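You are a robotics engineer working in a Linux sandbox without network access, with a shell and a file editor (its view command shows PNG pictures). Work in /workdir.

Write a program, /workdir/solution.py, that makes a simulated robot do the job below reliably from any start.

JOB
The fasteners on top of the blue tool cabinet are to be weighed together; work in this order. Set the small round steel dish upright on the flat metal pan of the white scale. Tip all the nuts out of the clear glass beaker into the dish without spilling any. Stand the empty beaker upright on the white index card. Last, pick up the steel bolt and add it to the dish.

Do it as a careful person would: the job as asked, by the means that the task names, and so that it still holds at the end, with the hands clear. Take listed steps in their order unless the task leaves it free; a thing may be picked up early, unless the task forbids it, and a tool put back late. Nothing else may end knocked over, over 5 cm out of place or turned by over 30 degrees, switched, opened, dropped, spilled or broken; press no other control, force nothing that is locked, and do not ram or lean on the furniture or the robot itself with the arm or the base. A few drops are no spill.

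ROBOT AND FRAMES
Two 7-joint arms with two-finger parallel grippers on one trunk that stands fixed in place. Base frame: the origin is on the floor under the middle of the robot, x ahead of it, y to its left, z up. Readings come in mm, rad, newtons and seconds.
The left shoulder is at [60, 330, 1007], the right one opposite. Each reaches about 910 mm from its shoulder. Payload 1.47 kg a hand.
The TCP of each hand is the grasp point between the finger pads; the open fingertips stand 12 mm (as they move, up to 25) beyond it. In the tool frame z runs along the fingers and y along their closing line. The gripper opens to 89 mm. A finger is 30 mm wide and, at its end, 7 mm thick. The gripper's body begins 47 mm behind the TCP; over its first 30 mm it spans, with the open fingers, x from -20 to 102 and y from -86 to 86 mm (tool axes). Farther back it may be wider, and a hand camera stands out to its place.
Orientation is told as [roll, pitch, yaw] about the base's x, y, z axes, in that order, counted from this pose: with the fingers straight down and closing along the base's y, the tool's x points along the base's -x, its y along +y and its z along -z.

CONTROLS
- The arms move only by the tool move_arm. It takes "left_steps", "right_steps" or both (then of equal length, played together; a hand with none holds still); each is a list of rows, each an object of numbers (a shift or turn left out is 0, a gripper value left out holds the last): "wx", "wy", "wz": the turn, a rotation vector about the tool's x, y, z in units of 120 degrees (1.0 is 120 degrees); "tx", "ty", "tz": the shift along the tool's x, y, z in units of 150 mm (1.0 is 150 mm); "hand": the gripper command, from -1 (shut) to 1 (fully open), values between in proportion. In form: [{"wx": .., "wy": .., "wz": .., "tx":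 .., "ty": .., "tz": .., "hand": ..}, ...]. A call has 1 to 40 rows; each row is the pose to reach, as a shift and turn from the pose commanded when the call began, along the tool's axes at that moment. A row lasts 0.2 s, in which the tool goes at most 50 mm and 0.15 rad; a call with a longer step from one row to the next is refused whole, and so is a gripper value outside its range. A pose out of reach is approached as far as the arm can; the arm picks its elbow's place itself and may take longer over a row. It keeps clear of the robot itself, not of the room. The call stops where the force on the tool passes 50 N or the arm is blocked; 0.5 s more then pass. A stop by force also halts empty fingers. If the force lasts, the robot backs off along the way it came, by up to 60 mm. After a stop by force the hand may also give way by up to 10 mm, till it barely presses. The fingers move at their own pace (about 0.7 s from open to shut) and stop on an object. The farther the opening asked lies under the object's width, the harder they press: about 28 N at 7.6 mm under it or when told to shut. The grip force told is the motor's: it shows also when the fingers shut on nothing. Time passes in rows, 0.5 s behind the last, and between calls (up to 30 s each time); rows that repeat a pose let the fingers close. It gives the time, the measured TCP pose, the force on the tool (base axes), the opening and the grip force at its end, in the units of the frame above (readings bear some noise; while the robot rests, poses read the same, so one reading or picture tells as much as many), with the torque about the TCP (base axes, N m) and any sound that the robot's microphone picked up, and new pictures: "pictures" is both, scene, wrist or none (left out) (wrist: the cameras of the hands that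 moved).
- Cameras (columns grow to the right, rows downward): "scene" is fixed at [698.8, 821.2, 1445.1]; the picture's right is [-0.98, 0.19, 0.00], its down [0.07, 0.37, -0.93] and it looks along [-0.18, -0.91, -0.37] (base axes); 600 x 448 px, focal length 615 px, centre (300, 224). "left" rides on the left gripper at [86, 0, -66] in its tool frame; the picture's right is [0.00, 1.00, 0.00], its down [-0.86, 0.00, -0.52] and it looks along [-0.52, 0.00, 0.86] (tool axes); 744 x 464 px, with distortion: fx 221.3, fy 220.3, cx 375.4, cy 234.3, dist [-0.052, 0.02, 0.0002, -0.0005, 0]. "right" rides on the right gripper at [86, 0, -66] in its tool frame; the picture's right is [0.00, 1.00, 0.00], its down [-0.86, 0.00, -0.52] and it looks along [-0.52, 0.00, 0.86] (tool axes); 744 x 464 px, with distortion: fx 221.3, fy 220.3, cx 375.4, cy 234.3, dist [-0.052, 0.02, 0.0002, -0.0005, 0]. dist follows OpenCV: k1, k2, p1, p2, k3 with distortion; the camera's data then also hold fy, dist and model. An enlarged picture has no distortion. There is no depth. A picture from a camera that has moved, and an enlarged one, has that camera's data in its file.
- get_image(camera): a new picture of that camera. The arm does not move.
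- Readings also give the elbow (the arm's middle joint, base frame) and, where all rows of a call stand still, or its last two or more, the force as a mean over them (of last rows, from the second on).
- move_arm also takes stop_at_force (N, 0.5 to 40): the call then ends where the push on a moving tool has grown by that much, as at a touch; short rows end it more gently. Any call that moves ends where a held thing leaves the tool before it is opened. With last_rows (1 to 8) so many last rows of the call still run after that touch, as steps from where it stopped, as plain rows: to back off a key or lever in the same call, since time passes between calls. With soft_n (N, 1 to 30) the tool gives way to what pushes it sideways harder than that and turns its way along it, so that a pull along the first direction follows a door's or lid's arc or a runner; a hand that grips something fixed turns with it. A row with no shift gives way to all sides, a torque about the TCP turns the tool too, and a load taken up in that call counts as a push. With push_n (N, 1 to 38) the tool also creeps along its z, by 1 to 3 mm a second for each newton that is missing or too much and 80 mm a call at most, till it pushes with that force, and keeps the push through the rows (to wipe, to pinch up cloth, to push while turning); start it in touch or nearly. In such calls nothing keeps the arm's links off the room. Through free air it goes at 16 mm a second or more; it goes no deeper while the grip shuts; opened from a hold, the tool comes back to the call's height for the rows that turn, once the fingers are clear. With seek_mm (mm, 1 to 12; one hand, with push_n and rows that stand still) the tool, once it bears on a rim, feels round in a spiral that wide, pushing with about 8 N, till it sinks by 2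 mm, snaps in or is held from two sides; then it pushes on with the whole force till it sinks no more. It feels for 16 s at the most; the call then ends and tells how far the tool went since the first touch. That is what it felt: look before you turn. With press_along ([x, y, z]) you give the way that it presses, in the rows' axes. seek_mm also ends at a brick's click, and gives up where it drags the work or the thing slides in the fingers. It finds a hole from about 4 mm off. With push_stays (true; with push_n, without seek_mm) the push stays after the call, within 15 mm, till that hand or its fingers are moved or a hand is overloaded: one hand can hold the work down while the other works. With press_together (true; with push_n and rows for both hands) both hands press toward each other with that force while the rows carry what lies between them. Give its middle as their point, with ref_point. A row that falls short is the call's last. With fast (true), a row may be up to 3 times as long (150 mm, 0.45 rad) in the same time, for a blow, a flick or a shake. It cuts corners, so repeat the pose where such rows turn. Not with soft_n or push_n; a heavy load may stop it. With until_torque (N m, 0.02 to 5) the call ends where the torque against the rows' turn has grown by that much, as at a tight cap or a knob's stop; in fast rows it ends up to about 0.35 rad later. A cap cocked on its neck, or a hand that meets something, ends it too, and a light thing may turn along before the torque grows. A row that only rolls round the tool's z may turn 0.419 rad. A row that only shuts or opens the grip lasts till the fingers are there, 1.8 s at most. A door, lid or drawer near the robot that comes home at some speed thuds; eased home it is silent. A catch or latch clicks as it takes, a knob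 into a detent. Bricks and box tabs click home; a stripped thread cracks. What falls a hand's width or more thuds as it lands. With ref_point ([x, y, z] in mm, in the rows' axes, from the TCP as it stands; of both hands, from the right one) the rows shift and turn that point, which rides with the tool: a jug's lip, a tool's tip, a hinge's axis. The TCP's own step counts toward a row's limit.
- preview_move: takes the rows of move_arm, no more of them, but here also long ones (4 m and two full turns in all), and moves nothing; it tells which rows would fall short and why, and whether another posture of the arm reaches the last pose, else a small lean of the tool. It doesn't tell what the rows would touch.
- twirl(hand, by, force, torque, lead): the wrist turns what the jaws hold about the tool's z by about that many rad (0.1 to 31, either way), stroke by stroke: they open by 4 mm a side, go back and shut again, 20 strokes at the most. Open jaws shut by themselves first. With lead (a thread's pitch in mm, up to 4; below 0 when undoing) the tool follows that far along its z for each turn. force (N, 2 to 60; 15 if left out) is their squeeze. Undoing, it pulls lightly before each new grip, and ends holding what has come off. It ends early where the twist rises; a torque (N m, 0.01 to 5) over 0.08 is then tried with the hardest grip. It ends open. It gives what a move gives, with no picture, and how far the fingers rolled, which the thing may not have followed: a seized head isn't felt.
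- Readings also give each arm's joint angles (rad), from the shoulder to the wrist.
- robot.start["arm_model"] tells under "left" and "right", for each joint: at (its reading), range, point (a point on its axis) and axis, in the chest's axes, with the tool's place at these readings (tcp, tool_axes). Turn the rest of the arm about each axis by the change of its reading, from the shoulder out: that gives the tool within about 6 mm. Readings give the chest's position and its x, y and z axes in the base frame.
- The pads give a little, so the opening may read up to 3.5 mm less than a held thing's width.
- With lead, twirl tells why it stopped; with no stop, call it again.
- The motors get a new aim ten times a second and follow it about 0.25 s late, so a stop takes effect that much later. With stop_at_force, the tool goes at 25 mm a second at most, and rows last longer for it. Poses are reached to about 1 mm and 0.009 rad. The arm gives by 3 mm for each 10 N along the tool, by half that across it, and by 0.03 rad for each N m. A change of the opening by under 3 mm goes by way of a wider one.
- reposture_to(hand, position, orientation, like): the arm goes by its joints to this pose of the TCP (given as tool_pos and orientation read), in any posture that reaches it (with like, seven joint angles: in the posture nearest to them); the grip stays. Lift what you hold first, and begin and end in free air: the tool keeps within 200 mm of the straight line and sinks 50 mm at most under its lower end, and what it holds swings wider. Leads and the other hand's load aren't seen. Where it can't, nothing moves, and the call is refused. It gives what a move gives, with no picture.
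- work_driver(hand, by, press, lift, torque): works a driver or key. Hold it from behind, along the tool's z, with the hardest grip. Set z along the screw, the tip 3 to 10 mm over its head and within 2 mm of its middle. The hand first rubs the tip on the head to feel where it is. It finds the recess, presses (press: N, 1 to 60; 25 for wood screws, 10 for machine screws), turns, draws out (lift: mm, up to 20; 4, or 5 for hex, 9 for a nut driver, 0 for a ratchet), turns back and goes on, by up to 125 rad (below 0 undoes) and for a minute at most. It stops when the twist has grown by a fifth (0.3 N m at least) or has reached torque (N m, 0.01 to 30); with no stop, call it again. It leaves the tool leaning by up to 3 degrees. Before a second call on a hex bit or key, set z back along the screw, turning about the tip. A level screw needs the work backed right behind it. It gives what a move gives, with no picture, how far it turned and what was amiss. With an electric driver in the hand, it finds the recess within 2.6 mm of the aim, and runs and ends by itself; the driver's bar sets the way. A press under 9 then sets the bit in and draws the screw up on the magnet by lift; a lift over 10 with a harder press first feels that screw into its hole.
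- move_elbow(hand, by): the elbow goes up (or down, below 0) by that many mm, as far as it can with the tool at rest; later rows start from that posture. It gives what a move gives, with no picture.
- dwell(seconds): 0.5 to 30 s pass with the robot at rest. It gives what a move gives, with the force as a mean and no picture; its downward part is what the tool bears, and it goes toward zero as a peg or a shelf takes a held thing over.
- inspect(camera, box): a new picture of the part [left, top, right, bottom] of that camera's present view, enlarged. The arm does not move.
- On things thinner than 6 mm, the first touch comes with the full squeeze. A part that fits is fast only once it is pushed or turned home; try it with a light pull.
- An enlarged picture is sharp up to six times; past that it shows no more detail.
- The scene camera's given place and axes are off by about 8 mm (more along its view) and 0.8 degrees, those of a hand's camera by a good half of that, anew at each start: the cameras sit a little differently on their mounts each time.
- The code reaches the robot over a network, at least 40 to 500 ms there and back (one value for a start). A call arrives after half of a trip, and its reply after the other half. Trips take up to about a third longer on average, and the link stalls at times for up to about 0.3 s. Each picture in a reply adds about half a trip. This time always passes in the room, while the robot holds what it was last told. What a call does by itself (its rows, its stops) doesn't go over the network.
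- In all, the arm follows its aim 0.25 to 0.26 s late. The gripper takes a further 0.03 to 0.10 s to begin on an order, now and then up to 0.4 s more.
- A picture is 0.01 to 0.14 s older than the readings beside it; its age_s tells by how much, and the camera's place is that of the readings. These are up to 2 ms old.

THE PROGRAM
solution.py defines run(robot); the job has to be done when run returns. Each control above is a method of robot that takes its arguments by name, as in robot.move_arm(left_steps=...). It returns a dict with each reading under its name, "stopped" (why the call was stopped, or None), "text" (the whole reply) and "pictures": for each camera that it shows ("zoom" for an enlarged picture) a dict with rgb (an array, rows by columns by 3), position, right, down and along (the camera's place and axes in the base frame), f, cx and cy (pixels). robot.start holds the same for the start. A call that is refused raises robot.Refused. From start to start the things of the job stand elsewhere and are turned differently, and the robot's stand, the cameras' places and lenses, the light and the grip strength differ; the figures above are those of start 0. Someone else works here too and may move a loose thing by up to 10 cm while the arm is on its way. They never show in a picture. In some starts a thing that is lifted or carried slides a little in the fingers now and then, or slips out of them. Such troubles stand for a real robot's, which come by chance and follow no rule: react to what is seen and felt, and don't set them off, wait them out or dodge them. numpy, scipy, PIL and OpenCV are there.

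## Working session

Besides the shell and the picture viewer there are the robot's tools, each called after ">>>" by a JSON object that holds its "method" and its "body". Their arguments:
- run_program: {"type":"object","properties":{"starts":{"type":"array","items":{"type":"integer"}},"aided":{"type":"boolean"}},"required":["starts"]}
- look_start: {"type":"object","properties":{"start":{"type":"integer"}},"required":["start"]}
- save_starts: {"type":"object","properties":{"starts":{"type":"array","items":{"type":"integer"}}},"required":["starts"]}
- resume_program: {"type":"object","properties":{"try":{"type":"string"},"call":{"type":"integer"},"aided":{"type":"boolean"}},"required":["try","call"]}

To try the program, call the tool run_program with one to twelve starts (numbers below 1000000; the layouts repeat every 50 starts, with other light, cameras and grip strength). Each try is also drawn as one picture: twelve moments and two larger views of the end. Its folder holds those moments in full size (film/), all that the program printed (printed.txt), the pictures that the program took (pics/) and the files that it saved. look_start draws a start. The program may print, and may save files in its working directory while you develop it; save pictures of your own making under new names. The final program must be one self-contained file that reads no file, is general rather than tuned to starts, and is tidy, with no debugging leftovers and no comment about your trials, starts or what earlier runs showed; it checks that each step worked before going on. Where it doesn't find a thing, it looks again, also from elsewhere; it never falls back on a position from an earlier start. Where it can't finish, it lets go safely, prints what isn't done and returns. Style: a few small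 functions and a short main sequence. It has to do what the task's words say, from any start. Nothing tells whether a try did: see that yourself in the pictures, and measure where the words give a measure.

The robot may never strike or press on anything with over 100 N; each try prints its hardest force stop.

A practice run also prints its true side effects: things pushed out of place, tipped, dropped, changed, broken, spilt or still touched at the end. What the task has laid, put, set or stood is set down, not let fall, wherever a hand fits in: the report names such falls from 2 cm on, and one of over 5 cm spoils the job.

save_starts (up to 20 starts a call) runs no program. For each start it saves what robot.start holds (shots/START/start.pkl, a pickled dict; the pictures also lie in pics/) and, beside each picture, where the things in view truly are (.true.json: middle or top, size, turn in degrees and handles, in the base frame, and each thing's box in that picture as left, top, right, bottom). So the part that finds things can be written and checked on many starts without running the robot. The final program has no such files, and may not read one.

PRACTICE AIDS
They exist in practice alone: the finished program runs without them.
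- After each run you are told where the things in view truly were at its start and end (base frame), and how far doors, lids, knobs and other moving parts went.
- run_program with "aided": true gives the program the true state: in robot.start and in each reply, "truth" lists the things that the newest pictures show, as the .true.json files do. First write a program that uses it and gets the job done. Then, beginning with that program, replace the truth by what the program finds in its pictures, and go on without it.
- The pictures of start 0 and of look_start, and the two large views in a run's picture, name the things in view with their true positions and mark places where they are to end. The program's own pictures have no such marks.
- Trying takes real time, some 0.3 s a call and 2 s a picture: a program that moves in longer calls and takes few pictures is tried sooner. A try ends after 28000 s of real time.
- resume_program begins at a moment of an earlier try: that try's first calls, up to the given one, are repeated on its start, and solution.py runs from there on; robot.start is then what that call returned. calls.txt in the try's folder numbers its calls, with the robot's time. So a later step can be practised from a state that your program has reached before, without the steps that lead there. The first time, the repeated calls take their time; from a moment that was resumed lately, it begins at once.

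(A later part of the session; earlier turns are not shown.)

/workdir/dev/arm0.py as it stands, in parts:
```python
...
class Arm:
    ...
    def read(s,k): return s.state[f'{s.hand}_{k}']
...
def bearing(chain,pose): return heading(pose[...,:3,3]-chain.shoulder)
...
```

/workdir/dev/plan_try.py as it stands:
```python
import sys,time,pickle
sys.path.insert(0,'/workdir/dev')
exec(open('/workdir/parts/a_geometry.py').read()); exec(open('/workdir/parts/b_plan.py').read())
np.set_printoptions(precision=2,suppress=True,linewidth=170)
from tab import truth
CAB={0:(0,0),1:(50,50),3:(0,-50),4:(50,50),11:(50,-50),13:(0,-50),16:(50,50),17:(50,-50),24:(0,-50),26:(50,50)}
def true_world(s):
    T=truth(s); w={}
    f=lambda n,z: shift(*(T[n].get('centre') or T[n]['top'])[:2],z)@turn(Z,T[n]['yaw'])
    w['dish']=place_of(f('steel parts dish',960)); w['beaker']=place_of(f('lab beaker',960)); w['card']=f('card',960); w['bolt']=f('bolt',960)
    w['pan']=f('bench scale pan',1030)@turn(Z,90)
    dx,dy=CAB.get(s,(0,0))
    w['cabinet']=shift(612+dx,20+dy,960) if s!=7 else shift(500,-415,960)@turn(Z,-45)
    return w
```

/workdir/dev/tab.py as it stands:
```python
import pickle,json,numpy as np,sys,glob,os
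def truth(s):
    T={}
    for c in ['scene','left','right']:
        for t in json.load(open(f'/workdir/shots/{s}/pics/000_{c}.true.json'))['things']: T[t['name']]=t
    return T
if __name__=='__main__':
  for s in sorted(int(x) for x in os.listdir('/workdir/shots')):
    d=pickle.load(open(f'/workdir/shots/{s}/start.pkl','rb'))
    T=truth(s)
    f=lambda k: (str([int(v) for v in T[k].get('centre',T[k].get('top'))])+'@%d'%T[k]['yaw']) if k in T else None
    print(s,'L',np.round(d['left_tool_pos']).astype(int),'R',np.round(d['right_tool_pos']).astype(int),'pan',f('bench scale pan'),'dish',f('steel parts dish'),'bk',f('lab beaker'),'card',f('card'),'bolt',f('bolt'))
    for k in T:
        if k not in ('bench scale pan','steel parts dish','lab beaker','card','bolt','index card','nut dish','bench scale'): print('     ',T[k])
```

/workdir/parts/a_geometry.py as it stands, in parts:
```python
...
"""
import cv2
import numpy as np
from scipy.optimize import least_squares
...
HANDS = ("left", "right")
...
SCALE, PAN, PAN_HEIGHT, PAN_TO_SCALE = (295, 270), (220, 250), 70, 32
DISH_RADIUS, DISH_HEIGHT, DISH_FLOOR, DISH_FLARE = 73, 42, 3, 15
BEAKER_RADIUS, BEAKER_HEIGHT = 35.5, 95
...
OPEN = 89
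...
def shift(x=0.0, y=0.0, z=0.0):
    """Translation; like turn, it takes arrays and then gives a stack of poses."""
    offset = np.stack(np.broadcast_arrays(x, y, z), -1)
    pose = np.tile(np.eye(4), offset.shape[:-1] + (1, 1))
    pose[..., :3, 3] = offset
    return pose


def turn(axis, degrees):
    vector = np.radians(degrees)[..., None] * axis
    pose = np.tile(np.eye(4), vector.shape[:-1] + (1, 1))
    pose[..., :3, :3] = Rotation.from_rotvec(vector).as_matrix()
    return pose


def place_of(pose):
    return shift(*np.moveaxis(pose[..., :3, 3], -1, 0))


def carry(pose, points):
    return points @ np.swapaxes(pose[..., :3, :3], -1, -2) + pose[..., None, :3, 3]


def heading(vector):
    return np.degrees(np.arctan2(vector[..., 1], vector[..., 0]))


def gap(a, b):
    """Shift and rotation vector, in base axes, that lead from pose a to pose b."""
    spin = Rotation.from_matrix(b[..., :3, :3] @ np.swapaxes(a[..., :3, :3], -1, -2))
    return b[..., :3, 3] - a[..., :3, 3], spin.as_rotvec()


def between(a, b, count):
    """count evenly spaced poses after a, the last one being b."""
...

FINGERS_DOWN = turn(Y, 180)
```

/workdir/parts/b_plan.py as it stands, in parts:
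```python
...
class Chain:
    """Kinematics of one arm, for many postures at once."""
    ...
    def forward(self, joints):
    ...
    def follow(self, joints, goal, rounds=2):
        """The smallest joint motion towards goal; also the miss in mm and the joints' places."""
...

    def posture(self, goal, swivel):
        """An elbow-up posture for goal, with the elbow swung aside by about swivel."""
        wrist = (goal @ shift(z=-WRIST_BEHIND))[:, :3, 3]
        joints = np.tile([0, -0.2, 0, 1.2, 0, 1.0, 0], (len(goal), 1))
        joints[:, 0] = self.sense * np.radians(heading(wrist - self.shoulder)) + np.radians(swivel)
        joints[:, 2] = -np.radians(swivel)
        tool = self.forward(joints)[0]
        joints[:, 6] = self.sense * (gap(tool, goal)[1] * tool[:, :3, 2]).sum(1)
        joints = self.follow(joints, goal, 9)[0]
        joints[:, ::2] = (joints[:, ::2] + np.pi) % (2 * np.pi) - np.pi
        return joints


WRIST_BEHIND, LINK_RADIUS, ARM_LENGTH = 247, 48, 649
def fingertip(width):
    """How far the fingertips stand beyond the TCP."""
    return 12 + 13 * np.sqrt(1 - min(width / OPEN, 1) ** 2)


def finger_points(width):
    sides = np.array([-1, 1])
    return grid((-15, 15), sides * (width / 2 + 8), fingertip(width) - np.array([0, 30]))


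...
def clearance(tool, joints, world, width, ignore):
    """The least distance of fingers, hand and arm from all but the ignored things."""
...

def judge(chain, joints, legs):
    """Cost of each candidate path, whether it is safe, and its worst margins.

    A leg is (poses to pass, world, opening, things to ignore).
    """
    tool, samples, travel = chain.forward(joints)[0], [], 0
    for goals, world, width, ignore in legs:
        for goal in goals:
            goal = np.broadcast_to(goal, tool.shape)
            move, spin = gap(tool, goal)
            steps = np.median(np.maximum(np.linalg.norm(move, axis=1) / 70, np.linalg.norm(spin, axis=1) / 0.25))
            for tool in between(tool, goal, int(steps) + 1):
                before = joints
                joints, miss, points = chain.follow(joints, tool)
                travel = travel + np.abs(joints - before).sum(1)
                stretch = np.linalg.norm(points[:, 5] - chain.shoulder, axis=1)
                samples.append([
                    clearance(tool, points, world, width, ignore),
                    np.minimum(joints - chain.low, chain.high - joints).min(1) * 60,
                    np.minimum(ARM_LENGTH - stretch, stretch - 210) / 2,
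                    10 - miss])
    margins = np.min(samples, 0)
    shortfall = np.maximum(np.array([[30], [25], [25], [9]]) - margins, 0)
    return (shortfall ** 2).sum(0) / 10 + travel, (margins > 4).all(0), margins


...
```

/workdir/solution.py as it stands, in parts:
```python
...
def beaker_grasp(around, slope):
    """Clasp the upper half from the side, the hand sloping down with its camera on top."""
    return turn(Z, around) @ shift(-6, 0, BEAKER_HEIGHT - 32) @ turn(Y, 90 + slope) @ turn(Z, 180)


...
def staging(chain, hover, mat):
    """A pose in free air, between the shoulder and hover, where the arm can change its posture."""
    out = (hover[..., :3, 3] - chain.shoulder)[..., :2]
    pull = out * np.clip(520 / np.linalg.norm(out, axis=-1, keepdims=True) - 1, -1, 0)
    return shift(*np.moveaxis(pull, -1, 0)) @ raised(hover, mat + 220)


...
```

View /tmp/m1.png

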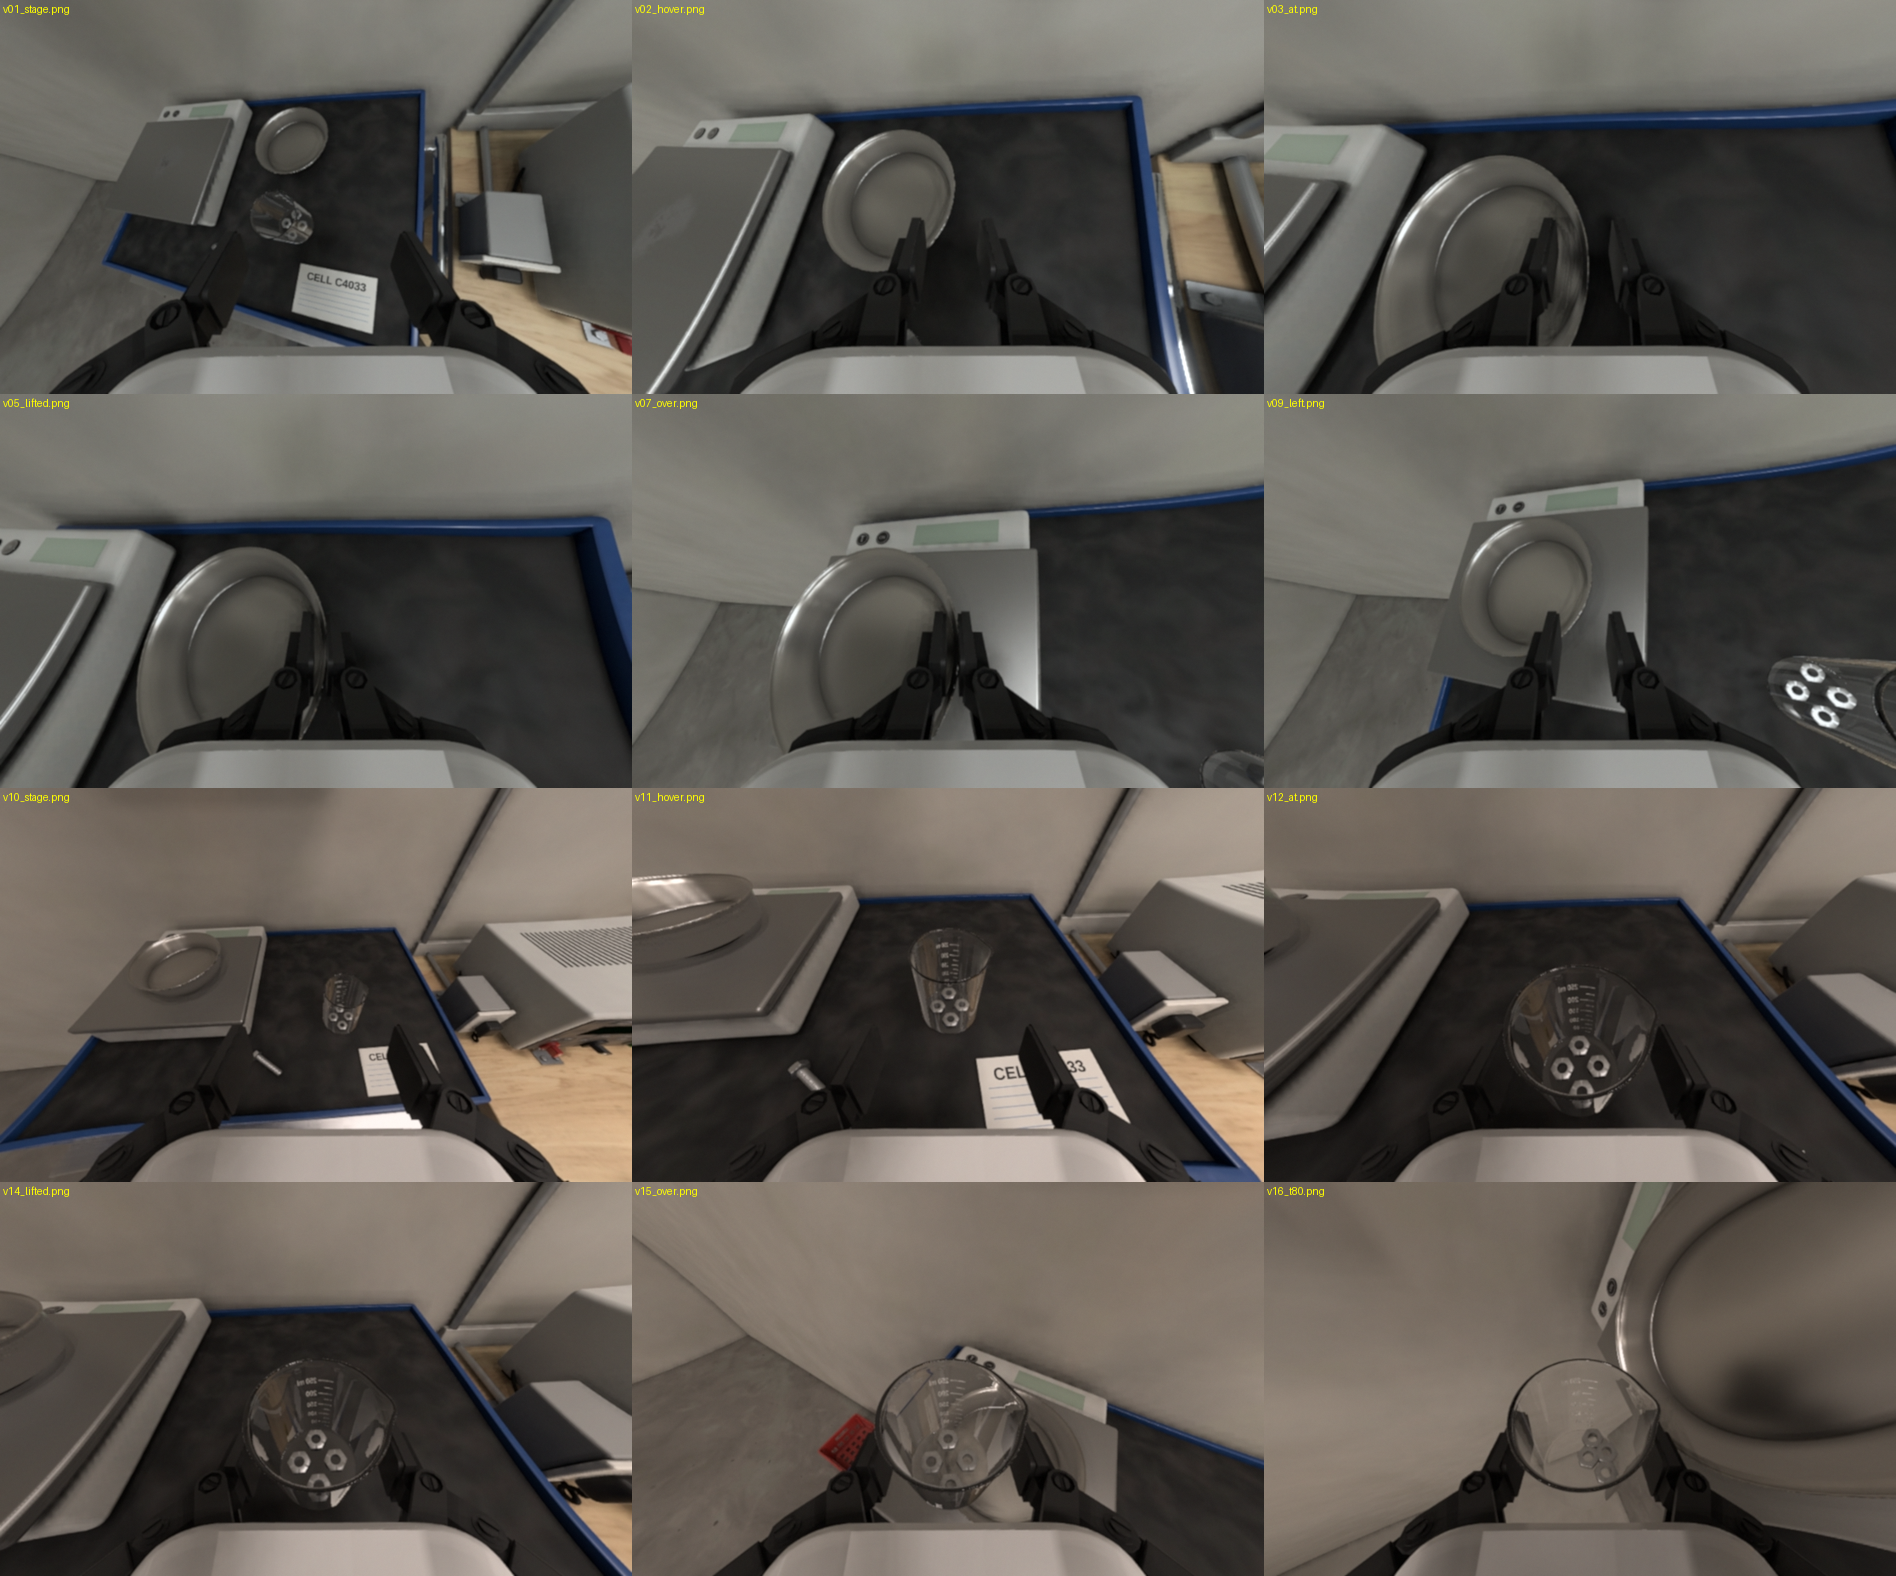

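View /tmp/m.png

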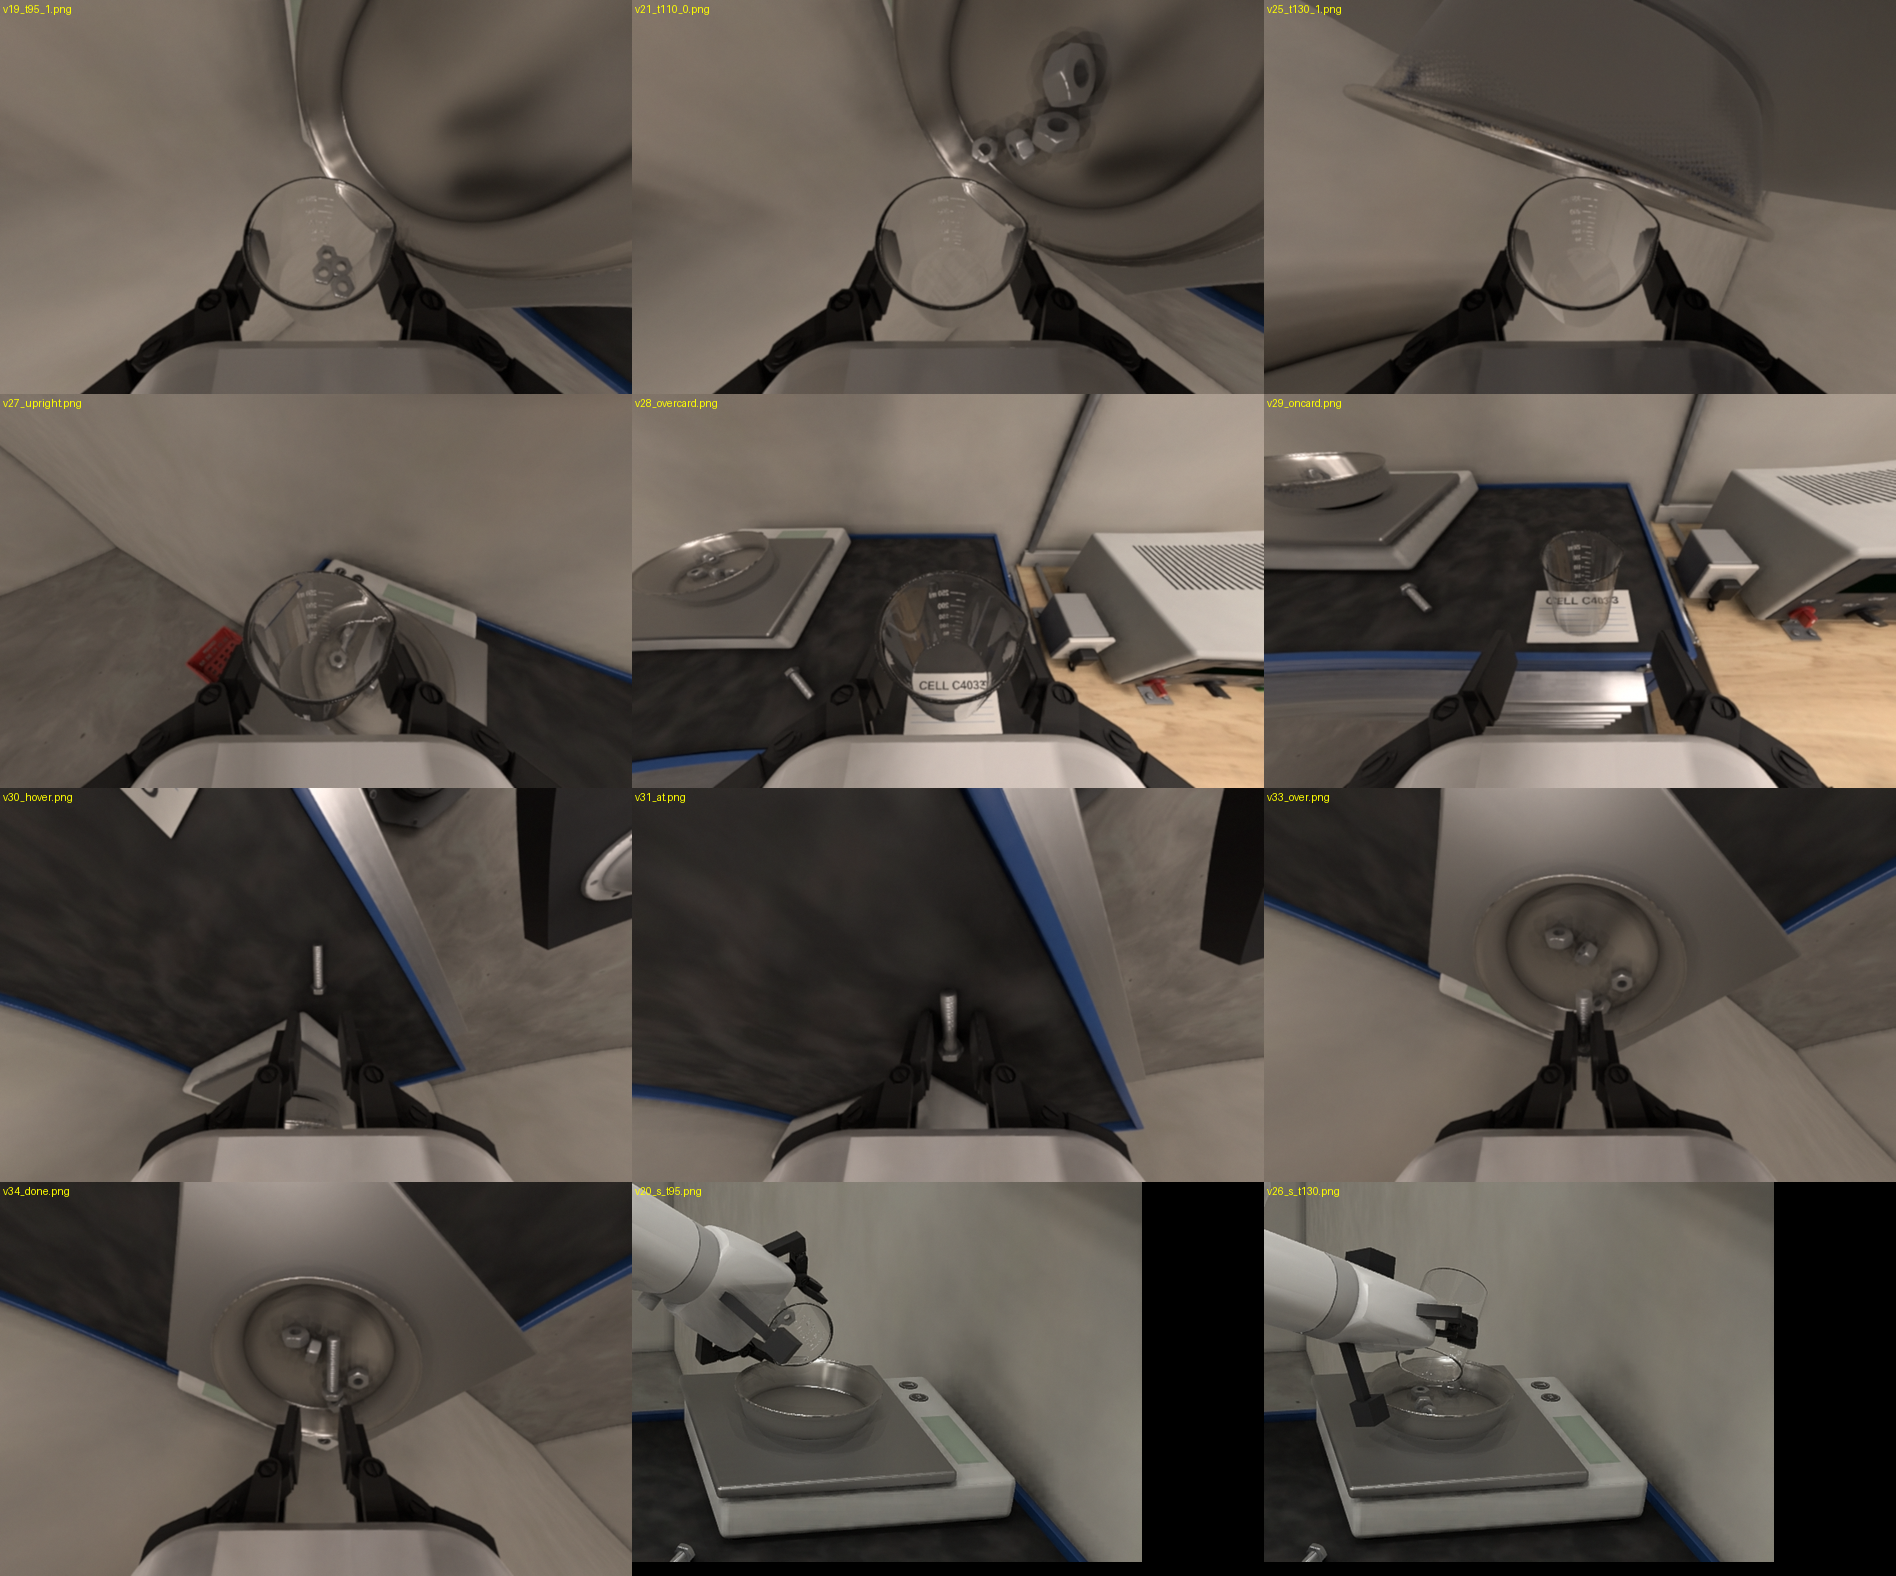

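```bash
cd /workdir; python3 - <<'E'
s=open('parts/a_geometry.py').read()
s=s.replace("DISH_RADIUS, DISH_HEIGHT, DISH_FLOOR, DISH_FLARE = 73, 42, 3, 15","DISH_RADIUS, DISH_HEIGHT, DISH_FLOOR, DISH_FLARE = 73, 42, 14, 15")
s=s.replace("import cv2\n","from collections import namedtuple\n\nimport cv2\n")
s=s.replace('''FINGERS_DOWN = turn(Y, 180)
''','''def distance(a, b):
    return np.linalg.norm(gap(a, b)[0], axis=-1)


def raised(pose, height):
    """pose, moved straight up or down to that height."""
    return shift(z=height - pose[..., 2, 3]) @ pose


FINGERS_DOWN = turn(Y, 180)


class Trouble(Exception):
    """A move or a look did not turn out as it should."""
''')
open('parts/a_geometry.py','w').write(s)

s=open('parts/b_plan.py').read()
a=s.index('def judge(')
s=s[:a]+'''Leg = namedtuple("Leg", "goals width ignore cost", defaults=((), 0))


def judge(chain, joints, legs, world, came_from=None):
    """Cost and safety of each candidate path; came_from is a posture that is left by the joints."""
    tool, margins, cost = chain.forward(joints)[0], [], sum(leg.cost for leg in legs)
    for part in np.linspace(0.15, 0.85, 5) if came_from is not None else ():
        passing, points, _ = chain.forward(came_from + part * (joints - came_from))
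        margins.append([clearance(passing, points, world, OPEN, ()) - 25] + [np.full(len(joints), 99)] * 3)
    for goals, width, ignore, _ in legs:
        for goal in goals:
            goal = np.broadcast_to(goal, tool.shape)
            move, spin = gap(tool, goal)
            steps = np.median(np.maximum(np.linalg.norm(move, axis=1) / 60, np.linalg.norm(spin, axis=1) / 0.2))
            for tool in between(tool, goal, int(steps) + 1):
                before = joints
                joints, miss, points = chain.follow(joints, tool)
                cost = cost + np.abs(joints - before).sum(1)
                stretch = np.linalg.norm(points[:, 5] - chain.shoulder, axis=1)
                margins.append([
                    clearance(tool, points, world, width, ignore),
                    np.minimum(joints - chain.low, chain.high - joints).min(1) * 60,
                    np.minimum(ARM_LENGTH - stretch, stretch - 210) / 2,
                    10 - miss])
    shortfall = np.maximum(np.array([[25], [25], [20], [9]]) - margins, 0) ** 2
    return cost + (shortfall.max(0) / 15 + shortfall.sum(0) / 60).sum(0), np.min(margins, (0, 1)) > 4


def search(price, bounds, seeds=(), count=480):
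    """Evolve the parameters within bounds that price likes best: (cost, parameters), or None if none is safe."""
    random = np.random.default_rng(0)
    low, high = np.array(bounds, float).T
    params = np.vstack([random.uniform(low, high, (count, len(low))), *seeds])
    for spread in (0.1, 0.06, 0.03, None):
        cost, safe = price(*params.T)
        order = np.argsort(cost + 1000 * ~safe)
        if spread is None:
            return (cost[order[0]], params[order[0]]) if safe[order[0]] else None
        best = params[order[:12]]
        noise = random.normal(0, spread, (count // 24, *best.shape)) * (high - low)
        params = np.vstack([best, *np.clip(best + noise, low, high)])

'''
s=s.replace('''    def posture(self''','''    def bearing(self, pose):
        return heading(pose[..., :3, 3] - self.shoulder)

    def posture(self''')
open('parts/b_plan.py','w').write(s)
E
cat > parts/c_paths.py <<'E'

# ---------------------------------------------------------------- grasps and routes
# A grasp gives the tool's pose in the thing's own frame (the "hold"). A route gives the legs
# along which a held thing goes on. The last arguments of both are left to the search.

BACK_OFF = shift(z=-90)
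CARRY_HEIGHT, FREE_HEIGHT, POUR_TILTS = 120, 220, (0, 40, 75, 90, 103, 118)


def dish_grasp(facing, around, slant, side):
    """Pinch the flared wall, one finger inside and just over the floor."""
    wall = turn(Z, facing + 180 + around) @ shift(DISH_RADIUS - 1, 0, DISH_HEIGHT) @ turn(Y, DISH_FLARE)
    lean = turn(Z, np.copysign(90, side)) @ turn(Y, slant) @ FINGERS_DOWN
    depth = -carry(lean, finger_points(0))[..., 2].min(-1)
    return wall @ shift(z=depth - (DISH_HEIGHT - DISH_FLOOR - 3)) @ lean, np.maximum(slant - 20, 0) * 0.3


def beaker_grasp(facing, around, slope):
    """Clasp the upper half from the side, the hand sloping down with its camera on top."""
    return turn(Z, facing + around) @ shift(-5, 0, BEAKER_HEIGHT - 33) @ turn(Y, 90 + slope) @ turn(Z, 180), 0


def bolt_grasp(_, side, slant, lean):
    """Pinch the shank with the lowest part of the fingertips, just over the mat."""
    tips = shift(8 * np.clip(slant / 15, -1, 1), 0, -fingertip(10))
    hold = turn(Z, 180.0 * (side > 0)) @ turn(X, lean) @ turn(Y, slant) @ FINGERS_DOWN @ tips
    lowest = carry(hold, finger_points(20))[..., 2].min(-1)
    return shift(z=1 - lowest) @ hold, (slant / 10) ** 2 + (lean / 4) ** 2


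def carried(world, thing):
    return raised(thing, world["cabinet"][2, 3] + CARRY_HEIGHT)


def upright(spot, hold, aim):
    """The tool's pose with the held thing upright on spot and the closing line across the heading aim."""
    return place_of(spot) @ turn(Z, aim + 90 - heading(hold[..., :3, 1])) @ hold


def delivery(world, hold, final, width, ignore, cost):
    """Over the place, down to it, and out along the fingers."""
    over = carried(world, final @ np.linalg.inv(hold)) @ hold
    return [Leg([over, final, final @ BACK_OFF], width, ignore, cost)]


def route_to_pan(chain, world, hold, aim, short):
    spot = place_of(world["pan"]) @ turn(Z, chain.bearing(world["pan"])) @ shift(-short)
    return delivery(world, hold, upright(spot, hold, chain.bearing(spot) + aim), 34, ["dish"], short * 0.3)


def pour_pose(dish, hold, tilt, aim, twist):
    """The tool's pose with the beaker's lip low over the dish.

    aim is the heading of the fingers; twist is the angle between them and the way the beaker tips.
    """
    rise = BEAKER_HEIGHT * np.cos(np.radians(tilt)) * (1 if tilt < 90 else 0.15)
    beaker = shift(-15, 0, DISH_HEIGHT + 15 + rise) @ turn(Y, tilt) @ shift(-BEAKER_RADIUS, 0, -BEAKER_HEIGHT)
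    tool = beaker @ turn(Z, twist - heading(hold[..., :3, 2])) @ hold
    return dish @ turn(Z, aim - heading(tool[..., :3, 2])) @ tool


def route_to_pour(chain, world, hold, side, first_twist, last_twist, aim):
    parts = np.interp(POUR_TILTS, (90, POUR_TILTS[-1]), (0, 1))
    twists = [np.copysign(first_twist + part * (last_twist - first_twist), side) for part in parts]
    poses = [pour_pose(world["dish"], hold, tilt, chain.bearing(world["dish"]) + aim, twist)
             for tilt, twist in zip(POUR_TILTS, twists)]
    return [Leg(poses + poses[-2::-1], 75, ["beaker"])]


def route_to_card(chain, world, hold, aim):
    final = upright(world["card"], hold, chain.bearing(world["card"]) + 180 + aim)
    return delivery(world, hold, final, OPEN, ["beaker"], 0)


def route_into_dish(chain, world, hold, aim, tip):
    floor = world["dish"] @ shift(z=DISH_FLOOR + 25 * np.sin(np.radians(tip)))
    final = floor @ turn(Z, chain.bearing(floor)) @ turn(Y, -tip) @ upright(np.eye(4), hold, aim)
    over = carried(world, final @ np.linalg.inv(hold)) @ hold
    return [Leg([over], 20, ["bolt"], (tip / 7) ** 2), Leg([final, over], 20, ["bolt", "dish", "pan"])]


def staging(chain, world, hover):
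    """A pose in free air, between the shoulder and hover, where the arm can change its posture."""
    out = (hover[..., :3, 3] - chain.shoulder)[..., :2]
    pull = out * np.minimum(520 / np.linalg.norm(out, axis=-1, keepdims=True) - 1, 0)
    return shift(*np.moveaxis(pull, -1, 0)) @ raised(hover, world["cabinet"][2, 3] + FREE_HEIGHT)


def view_pose(target, aim, slope, roll, away):
    """The fingers point at target, so that the hand's camera sees it just beyond them."""
    return place_of(target) @ turn(Z, aim) @ turn(Y, 90 + slope) @ turn(Z, 180 + roll) @ shift(z=-away)


Choice = namedtuple("Choice", "make bounds")
Handling = namedtuple("Handling", "opening held grasp routes")
TO_PAN = Choice(route_to_pan, [(-180, 180), (0, 25)])
TO_POUR = Choice(route_to_pour, [(-1, 1), (25, 80), (25, 80), (-70, 70)])
TO_CARD = Choice(route_to_card, [(-110, 110)])
INTO_DISH = Choice(route_into_dish, [(-180, 180), (0, 35)])
HANDLING = {
    "dish": Handling(34, (3, 14), Choice(dish_grasp, [(-120, 120), (0, 50), (-1, 1)]), [TO_PAN]),
    "beaker": Handling(OPEN, (62, 80), Choice(beaker_grasp, [(-110, 110), (20, 30)]), [TO_POUR, TO_CARD]),
    "bolt": Handling(30, (6, 22), Choice(bolt_grasp, [(-1, 1), (-35, 45), (-25, 25)]), [INTO_DISH])}


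def split(params, choices):
    return np.split(np.asarray(params), np.cumsum([len(choice.bounds) for choice in choices])[:-1])


def plan_pick(chain, joints, world, name):
    """The best way to take the thing such that its routes can follow: (cost, posture, hold, route parameters)."""
    handling, thing = HANDLING[name], world[name]
    choices = [handling.grasp, *handling.routes]

    def path(swivel, *params):
        grasp_params, *route_params = split(params, choices)
        hold, cost = handling.grasp.make(chain.bearing(thing), *grasp_params)
        hover = thing @ hold @ BACK_OFF
        stage = staging(chain, world, hover)
        legs = [Leg([stage, hover], handling.opening, (), cost),
                Leg([thing @ hold, carried(world, thing) @ hold], handling.opening, [name])]
        for route, values in zip(handling.routes, route_params):
            legs += route.make(chain, world, hold, *values)
        return chain.posture(stage, swivel), legs, hold, route_params

    bounds = [(-50, 50)] + [bound for choice in choices for bound in choice.bounds]
    found = search(lambda *params: judge(chain, *path(*params)[:2], world, joints), bounds)
    if found:
        posture, _, hold, route_params = path(*found[1][:, None])
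        return found[0], posture, hold[0], {route.make: values[:, 0] for route, values in zip(handling.routes, route_params)}


def plan_route(chain, joints, world, hold, route, seeds):
    """The poses of the best variant of route from the present posture."""
    def price(*params):
        return judge(chain, np.repeat(joints, len(params[0]), 0), route.make(chain, world, hold, *params), world)

    found = search(price, route.bounds, [seeds[route.make]], 120)
    if not found:
        raise Trouble("no clear way on with the thing in hand")
    seeds[route.make] = found[1]
    return [goal for leg in route.make(chain, world, hold, *found[1]) for goal in leg.goals]


def plan_view(chain, joints, world, target, wish):
    """A reachable posture for a look at target, as near as may be to the wished (aim, slope, roll, away)."""
    def path(swivel, aim, slope, roll, away):
        pose = view_pose(target, chain.bearing(target) + aim, slope, roll, away)
        off = np.array([aim, 2 * slope, roll, away / 3]).T - np.multiply(wish, (1, 2, 1, 1 / 3))
        return chain.posture(pose, swivel), [Leg([pose], OPEN, (), (off ** 2).sum(1) / 20 + np.abs(swivel) / 10)]

    bounds = [(-40, 40), (-70, 70), (30, 85), (-90, 90), (200, 450)]
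    found = search(lambda *params: judge(chain, *path(*params), world, joints), bounds, [(0, *wish)], 120)
    return path(*found[1][:, None])[0] if found else None

E
cat > dev/p2.py <<'E'
exec(open('/workdir/dev/plan_try.py').read()); exec(open('/workdir/parts/c_paths.py').read())
PARK=np.array([[-0.8,-0.7,0,0.6,0,1.3,0]])
for s in map(int,sys.argv[1:]):
    d=pickle.load(open(f'/workdir/shots/{s}/start.pkl','rb')); w=true_world(s)
    C={h:Chain(d,h) for h in HANDS}
    if s==0: print(C['left'].forward(PARK)[:2])
    for h in HANDS:
        for wish in [(-30,60,-40,330),(0,45,0,330),(30,60,40,330),(0,75,0,300)]:
            q=plan_view(C[h],PARK,w,w['cabinet']@shift(-40),wish)
            if s in(0,7): print('view',h,wish,q, None if q is None else C[h].forward(q)[0][0,:3,3])
    for name in ('dish','beaker','bolt'):
        out=[]
        for h in HANDS:
            r=plan_pick(C[h],PARK,w,name)
            out.append(f"{h} -" if r is None else f"{h} {r[0]:.0f} {np.concatenate(list(r[3].values())).round()}")
        print(s,name,' | '.join(out),flush=True)
        if name=='dish': w['dish']=place_of(w['pan'])
        if name=='beaker': w['beaker']=place_of(w['card'])
E
export OMP_NUM_THREADS=1; time (python3 dev/p2.py $(seq 0 14) > /tmp/a.txt & python3 dev/p2.py $(seq 15 29) > /tmp/b.txt; wait); cat /tmp/a.txt /tmp/b.txt
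```

```text
(array([[[  -0.25,    0.72,    0.65,   19.83],
        [  -0.26,   -0.7 ,    0.67,  288.67],
        [   0.93,   -0.  ,    0.36, 1758.26],
        [   0.  ,    0.  ,    0.  ,    1.  ]]]), array([[[  59.8 ,  329.9 , 1007.  ],
        [  59.8 ,  329.9 , 1007.  ],
        [ -71.68,  194.51, 1231.11],
        [ -43.68,  223.34, 1264.9 ],
        [-121.29,  143.44, 1597.99],
        [-121.29,  143.44, 1597.99],
        [ -77.47,  188.55, 1703.97]]]))
view left (-30, 60, -40, 330) [[ 0.29 -0.25 -0.1   1.66  0.38  1.39 -0.18]] [ 492.45  164.56 1245.79]
view left (0, 45, 0, 330) [[ 0.54 -0.93 -0.    2.46 -0.    0.82  0.  ]] [ 372.35  140.79 1193.35]
view left (30, 60, 40, 330) [[ 0.8  -0.25  0.1   1.66 -0.38  1.39  0.18]] [ 407.03   23.38 1245.79]
view left (0, 75, 0, 300) [[ 0.54  0.09 -0.    1.18 -0.    1.61  0.  ]] [ 505.57   60.19 1249.78]
view right (-30, 60, -40, 330) [[ 0.84 -0.18  0.1   1.59 -0.38  1.39  0.17]] [ 407.48    7.47 1245.79]
view right (0, 45, 0, 330) [[ 0.6  -0.85  0.    2.43  0.    0.77  0.  ]] [ 379.36 -111.68 1193.35]
view right (30, 60, 40, 330) [[ 0.36 -0.18 -0.1   1.59  0.38  1.39 -0.17]] [ 500.59 -128.74 1245.79]
view right (0, 75, 0, 300) [[ 0.6   0.19  0.    1.06 -0.    1.64  0.  ]] [ 507.9   -23.82 1249.78]
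0 dish left 29 [132.   8.] | right 9 [128.   0.]
0 beaker left 31 [ 1. 39. 25. 58. 26.] | right 46 [ -1.  54.  42. -41. -99.]
0 bolt left 10 [152.   1.] | right 23 [-180.   13.]
1 dish left 11 [-113.    0.] | right 18 [153.   0.]
1 beaker left 27 [ 1. 38. 25. 35. 60.] | right 142 [  0.  62.  44.  14. -52.]
1 bolt left 10 [35.  0.] | right 30 [-180.   18.]
2 dish left 7 [-94.   1.] | right 5 [126.   0.]
2 beaker left 47 [  0.  36.  43. -10.   6.] | right 25 [ -0.  37.  32. -46. -46.]
2 bolt left 7 [86.  0.] | right 14 [180.   6.]
3 dish left - | right 8 [-131.    0.]
3 beaker left 24 [ 1. 30. 28. 70. 75.] | right 35 [ 0. 39. 25. 19. 78.]
3 bolt left 11 [-99.   0.] | right 21 [180.  16.]
4 dish left 9 [137.   0.] | right 13 [-138.    1.]
4 beaker left 31 [ 0. 25. 37. 55. 47.] | right 61 [  1.  57.  35.   9. -53.]
4 bolt left 12 [-104.    0.] | right 27 [-180.   11.]
5 dish left 10 [129.   4.] | right 11 [152.   0.]
5 beaker left 22 [ 0. 33. 29. 52. 57.] | right 46 [  1.  54.  37.   3. -63.]
5 bolt left 19 [-123.    0.] | right 23 [180.   9.]
6 dish left 44 [-158.    0.] | right 11 [136.   0.]
6 beaker left 25 [ 1. 37. 26. 57. 46.] | right 50 [  1.  55.  38.   3. -59.]
6 bolt left 13 [-139.    2.] | right 30 [-180.   25.]
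view left (-30, 60, -40, 330) [[ 0.87  0.37 -0.09  1.06  0.43  1.24  0.04]] [ 455.69 -204.31 1219.87]
view left (0, 45, 0, 330) [[ 1.05 -0.13  0.    1.89 -0.    0.59  0.  ]] [ 355.47 -184.38 1193.35]
view left (30, 60, 40, 330) [[ 1.28  0.36  0.06  1.05 -0.45  1.27  0.29]] [ 309.9  -279.53 1227.63]
view left (0, 75, 0, 300) [[ 1.26  0.39 -0.21  0.9  -0.02  1.33  0.1 ]] [ 362.88 -249.91 1255.39]
view right (-30, 60, -40, 330) [[ 0.41 -0.73  0.09  1.98 -0.41  1.65  0.36]] [ 341.44 -285.46 1245.79]
view right (0, 45, 0, 330) [[-0.14 -1.56  0.    2.56  0.    1.36  0.  ]] [ 240.56 -354.82 1193.35]
view right (30, 60, 40, 330) [[-0.68 -0.73 -0.09  1.98  0.41  1.65 -0.36]] [ 318.89 -448.91 1245.79]
view right (0, 75, 0, 300) [[-0.14 -0.52  0.    1.77 -0.    1.63  0.  ]] [ 394.8  -376.1  1249.78]
7 dish left - | right 5 [139.   0.]
7 beaker left - | right 26 [  -1.   33.   35.  -67. -110.]
7 bolt left 36 [-173.   17.] | right 13 [-48.   0.]
8 dish left - | right 17 [140.  10.]
8 beaker left 47 [ 0. 43. 41. 23.  3.] | right 126 [ -0.  58.  34. -15. -18.]
8 bolt left 15 [-146.    5.] | right 28 [-180.   17.]
9 dish left 10 [-126.    0.] | right 11 [149.   9.]
9 beaker left 27 [ 1. 34. 25. 36. 42.] | right 44 [  1.  48.  36.   3. -38.]
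9 bolt left 9 [43.  1.] | right 20 [180.  10.]
10 dish left - | right 10 [-121.    0.]
10 beaker left 26 [ 1. 36. 30. 37. 62.] | right 43 [ -0.  50.  41. -35. -97.]
10 bolt left 20 [-27.   1.] | right 26 [180.   9.]
11 dish left 24 [180.   0.] | right 5 [-110.    0.]
11 beaker left 33 [ 0. 36. 34. 23. 51.] | right 30 [  -1.   30.   31.  -50. -110.]
11 bolt left 57 [-131.    0.] | right 12 [-159.    4.]
12 dish left 21 [180.   0.] | right 10 [137.   2.]
12 beaker left 32 [ 1. 37. 25. 70. 19.] | right 42 [  -0.   48.   44.  -32. -100.]
12 bolt left 12 [111.   3.] | right 22 [179.  11.]
13 dish left - | right 7 [-128.    0.]
13 beaker left 38 [ 0. 28. 29. 69. 30.] | right 41 [ -1.  45.  34. -16.  -6.]
13 bolt left 10 [-180.    2.] | right 20 [170.   9.]
14 dish left 40 [-90.   3.] | right 19 [-152.   21.]
14 beaker left 51 [ 1. 47. 26. 35.  9.] | right 78 [  0.  58.  39.  15. -44.]
14 bolt left 31 [-41.   0.] | right 58 [-139.   20.]
15 dish left 30 [180.   6.] | right 13 [144.   7.]
15 beaker left 26 [ 1. 36. 27. 40. 46.] | right 49 [ -1.  55.  45. -27. -90.]
15 bolt left 11 [-176.    5.] | right 29 [180.  12.]
16 dish left 21 [124.   0.] | right 18 [151.  13.]
16 beaker left 31 [ 0. 25. 34. 41. 45.] | right 163 [ -0.  61.  38. -17. -84.]
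16 bolt left 10 [-132.    0.] | right 33 [176.  19.]
17 dish left - | right 6 [-119.    0.]
17 beaker left 22 [ 1. 31. 26. 47. 51.] | right 28 [ -1.  37.  29. -35. -46.]
17 bolt left 27 [-156.    0.] | right 31 [97. 16.]
18 dish left 16 [145.   0.] | right 5 [-116.    0.]
18 beaker left 22 [ 1. 31. 26. 47. 51.] | right 26 [ -0.  37.  32. -46. -46.]
18 bolt left 18 [-180.    0.] | right 17 [180.   5.]
19 dish left 22 [180.   0.] | right 10 [140.   0.]
19 beaker left 26 [ 1. 37. 31. 39. 58.] | right 36 [ -1.  46.  37. -34. -87.]
19 bolt left 11 [-109.    0.] | right 19 [-179.   12.]
20 dish left 27 [139.   0.] | right 10 [123.   0.]
20 beaker left 38 [ 0. 30. 27. 60. 31.] | right 43 [  1.  49.  27.   2. -28.]
20 bolt left 19 [79.  0.] | right 19 [177.   9.]
21 dish left - | right 17 [161.   3.]
21 beaker left 27 [ 0. 37. 30. 47. 74.] | right 115 [ 0. 60. 44. 26. 37.]
21 bolt left - | right 30 [180.  16.]
22 dish left 29 [163.   5.] | right 13 [125.   0.]
22 beaker left 42 [ 1. 35. 42. 48. 28.] | right 26 [ -1.  40.  28. -44. -57.]
22 bolt left 17 [-115.    1.] | right 19 [166.   3.]
23 dish left 10 [143.   0.] | right 12 [155.   0.]
23 beaker left 38 [ 0. 30. 27. 60. 31.] | right 43 [  1.  48.  36.   3. -38.]
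23 bolt left 17 [-118.    0.] | right 21 [180.  10.]
24 dish left 21 [-160.    3.] | right 8 [135.   2.]
24 beaker left 59 [ -1.  48.  30. -48.  -0.] | right 26 [ -0.  39.  31. -45. -69.]
24 bolt left 9 [160.   1.] | right 22 [150.   6.]
25 dish left 47 [-160.    1.] | right 15 [149.   2.]
25 beaker left 32 [ 0. 35. 38. 52. 49.] | right 88 [ -1.  59.  41. -18. -27.]
25 bolt left 15 [161.   6.] | right 42 [180.  18.]
26 dish left 16 [150.   0.] | right 14 [147.   0.]
26 beaker left 38 [ 0. 28. 29. 69. 30.] | right 90 [  1.  59.  41.  12. -44.]
26 bolt left 19 [129.   1.] | right 50 [143.  18.]
27 dish left 43 [-152.    3.] | right 15 [144.   4.]
27 beaker left 32 [ 0. 35. 38. 52. 49.] | right 93 [ -1.  59.  53. -16. -11.]
27 bolt left 13 [-180.    8.] | right 30 [177.  15.]
28 dish left - | right 11 [-132.    0.]
28 beaker left 27 [ 1. 34. 25. 36. 42.] | right 46 [  1.  54.  30.   8. -73.]
28 bolt left 11 [-165.    3.] | right 24 [-180.   11.]
29 dish left 53 [-90.  20.] | right 23 [-164.   19.]
29 beaker left 40 [ 0. 40. 32. 70. 23.] | right 96 [  0.  60.  29.  11. -65.]
29 bolt left 16 [30.  7.] | right 28 [180.  16.]
real	6m45.111s
user	12m43.032s
sys	0m36.272s
```

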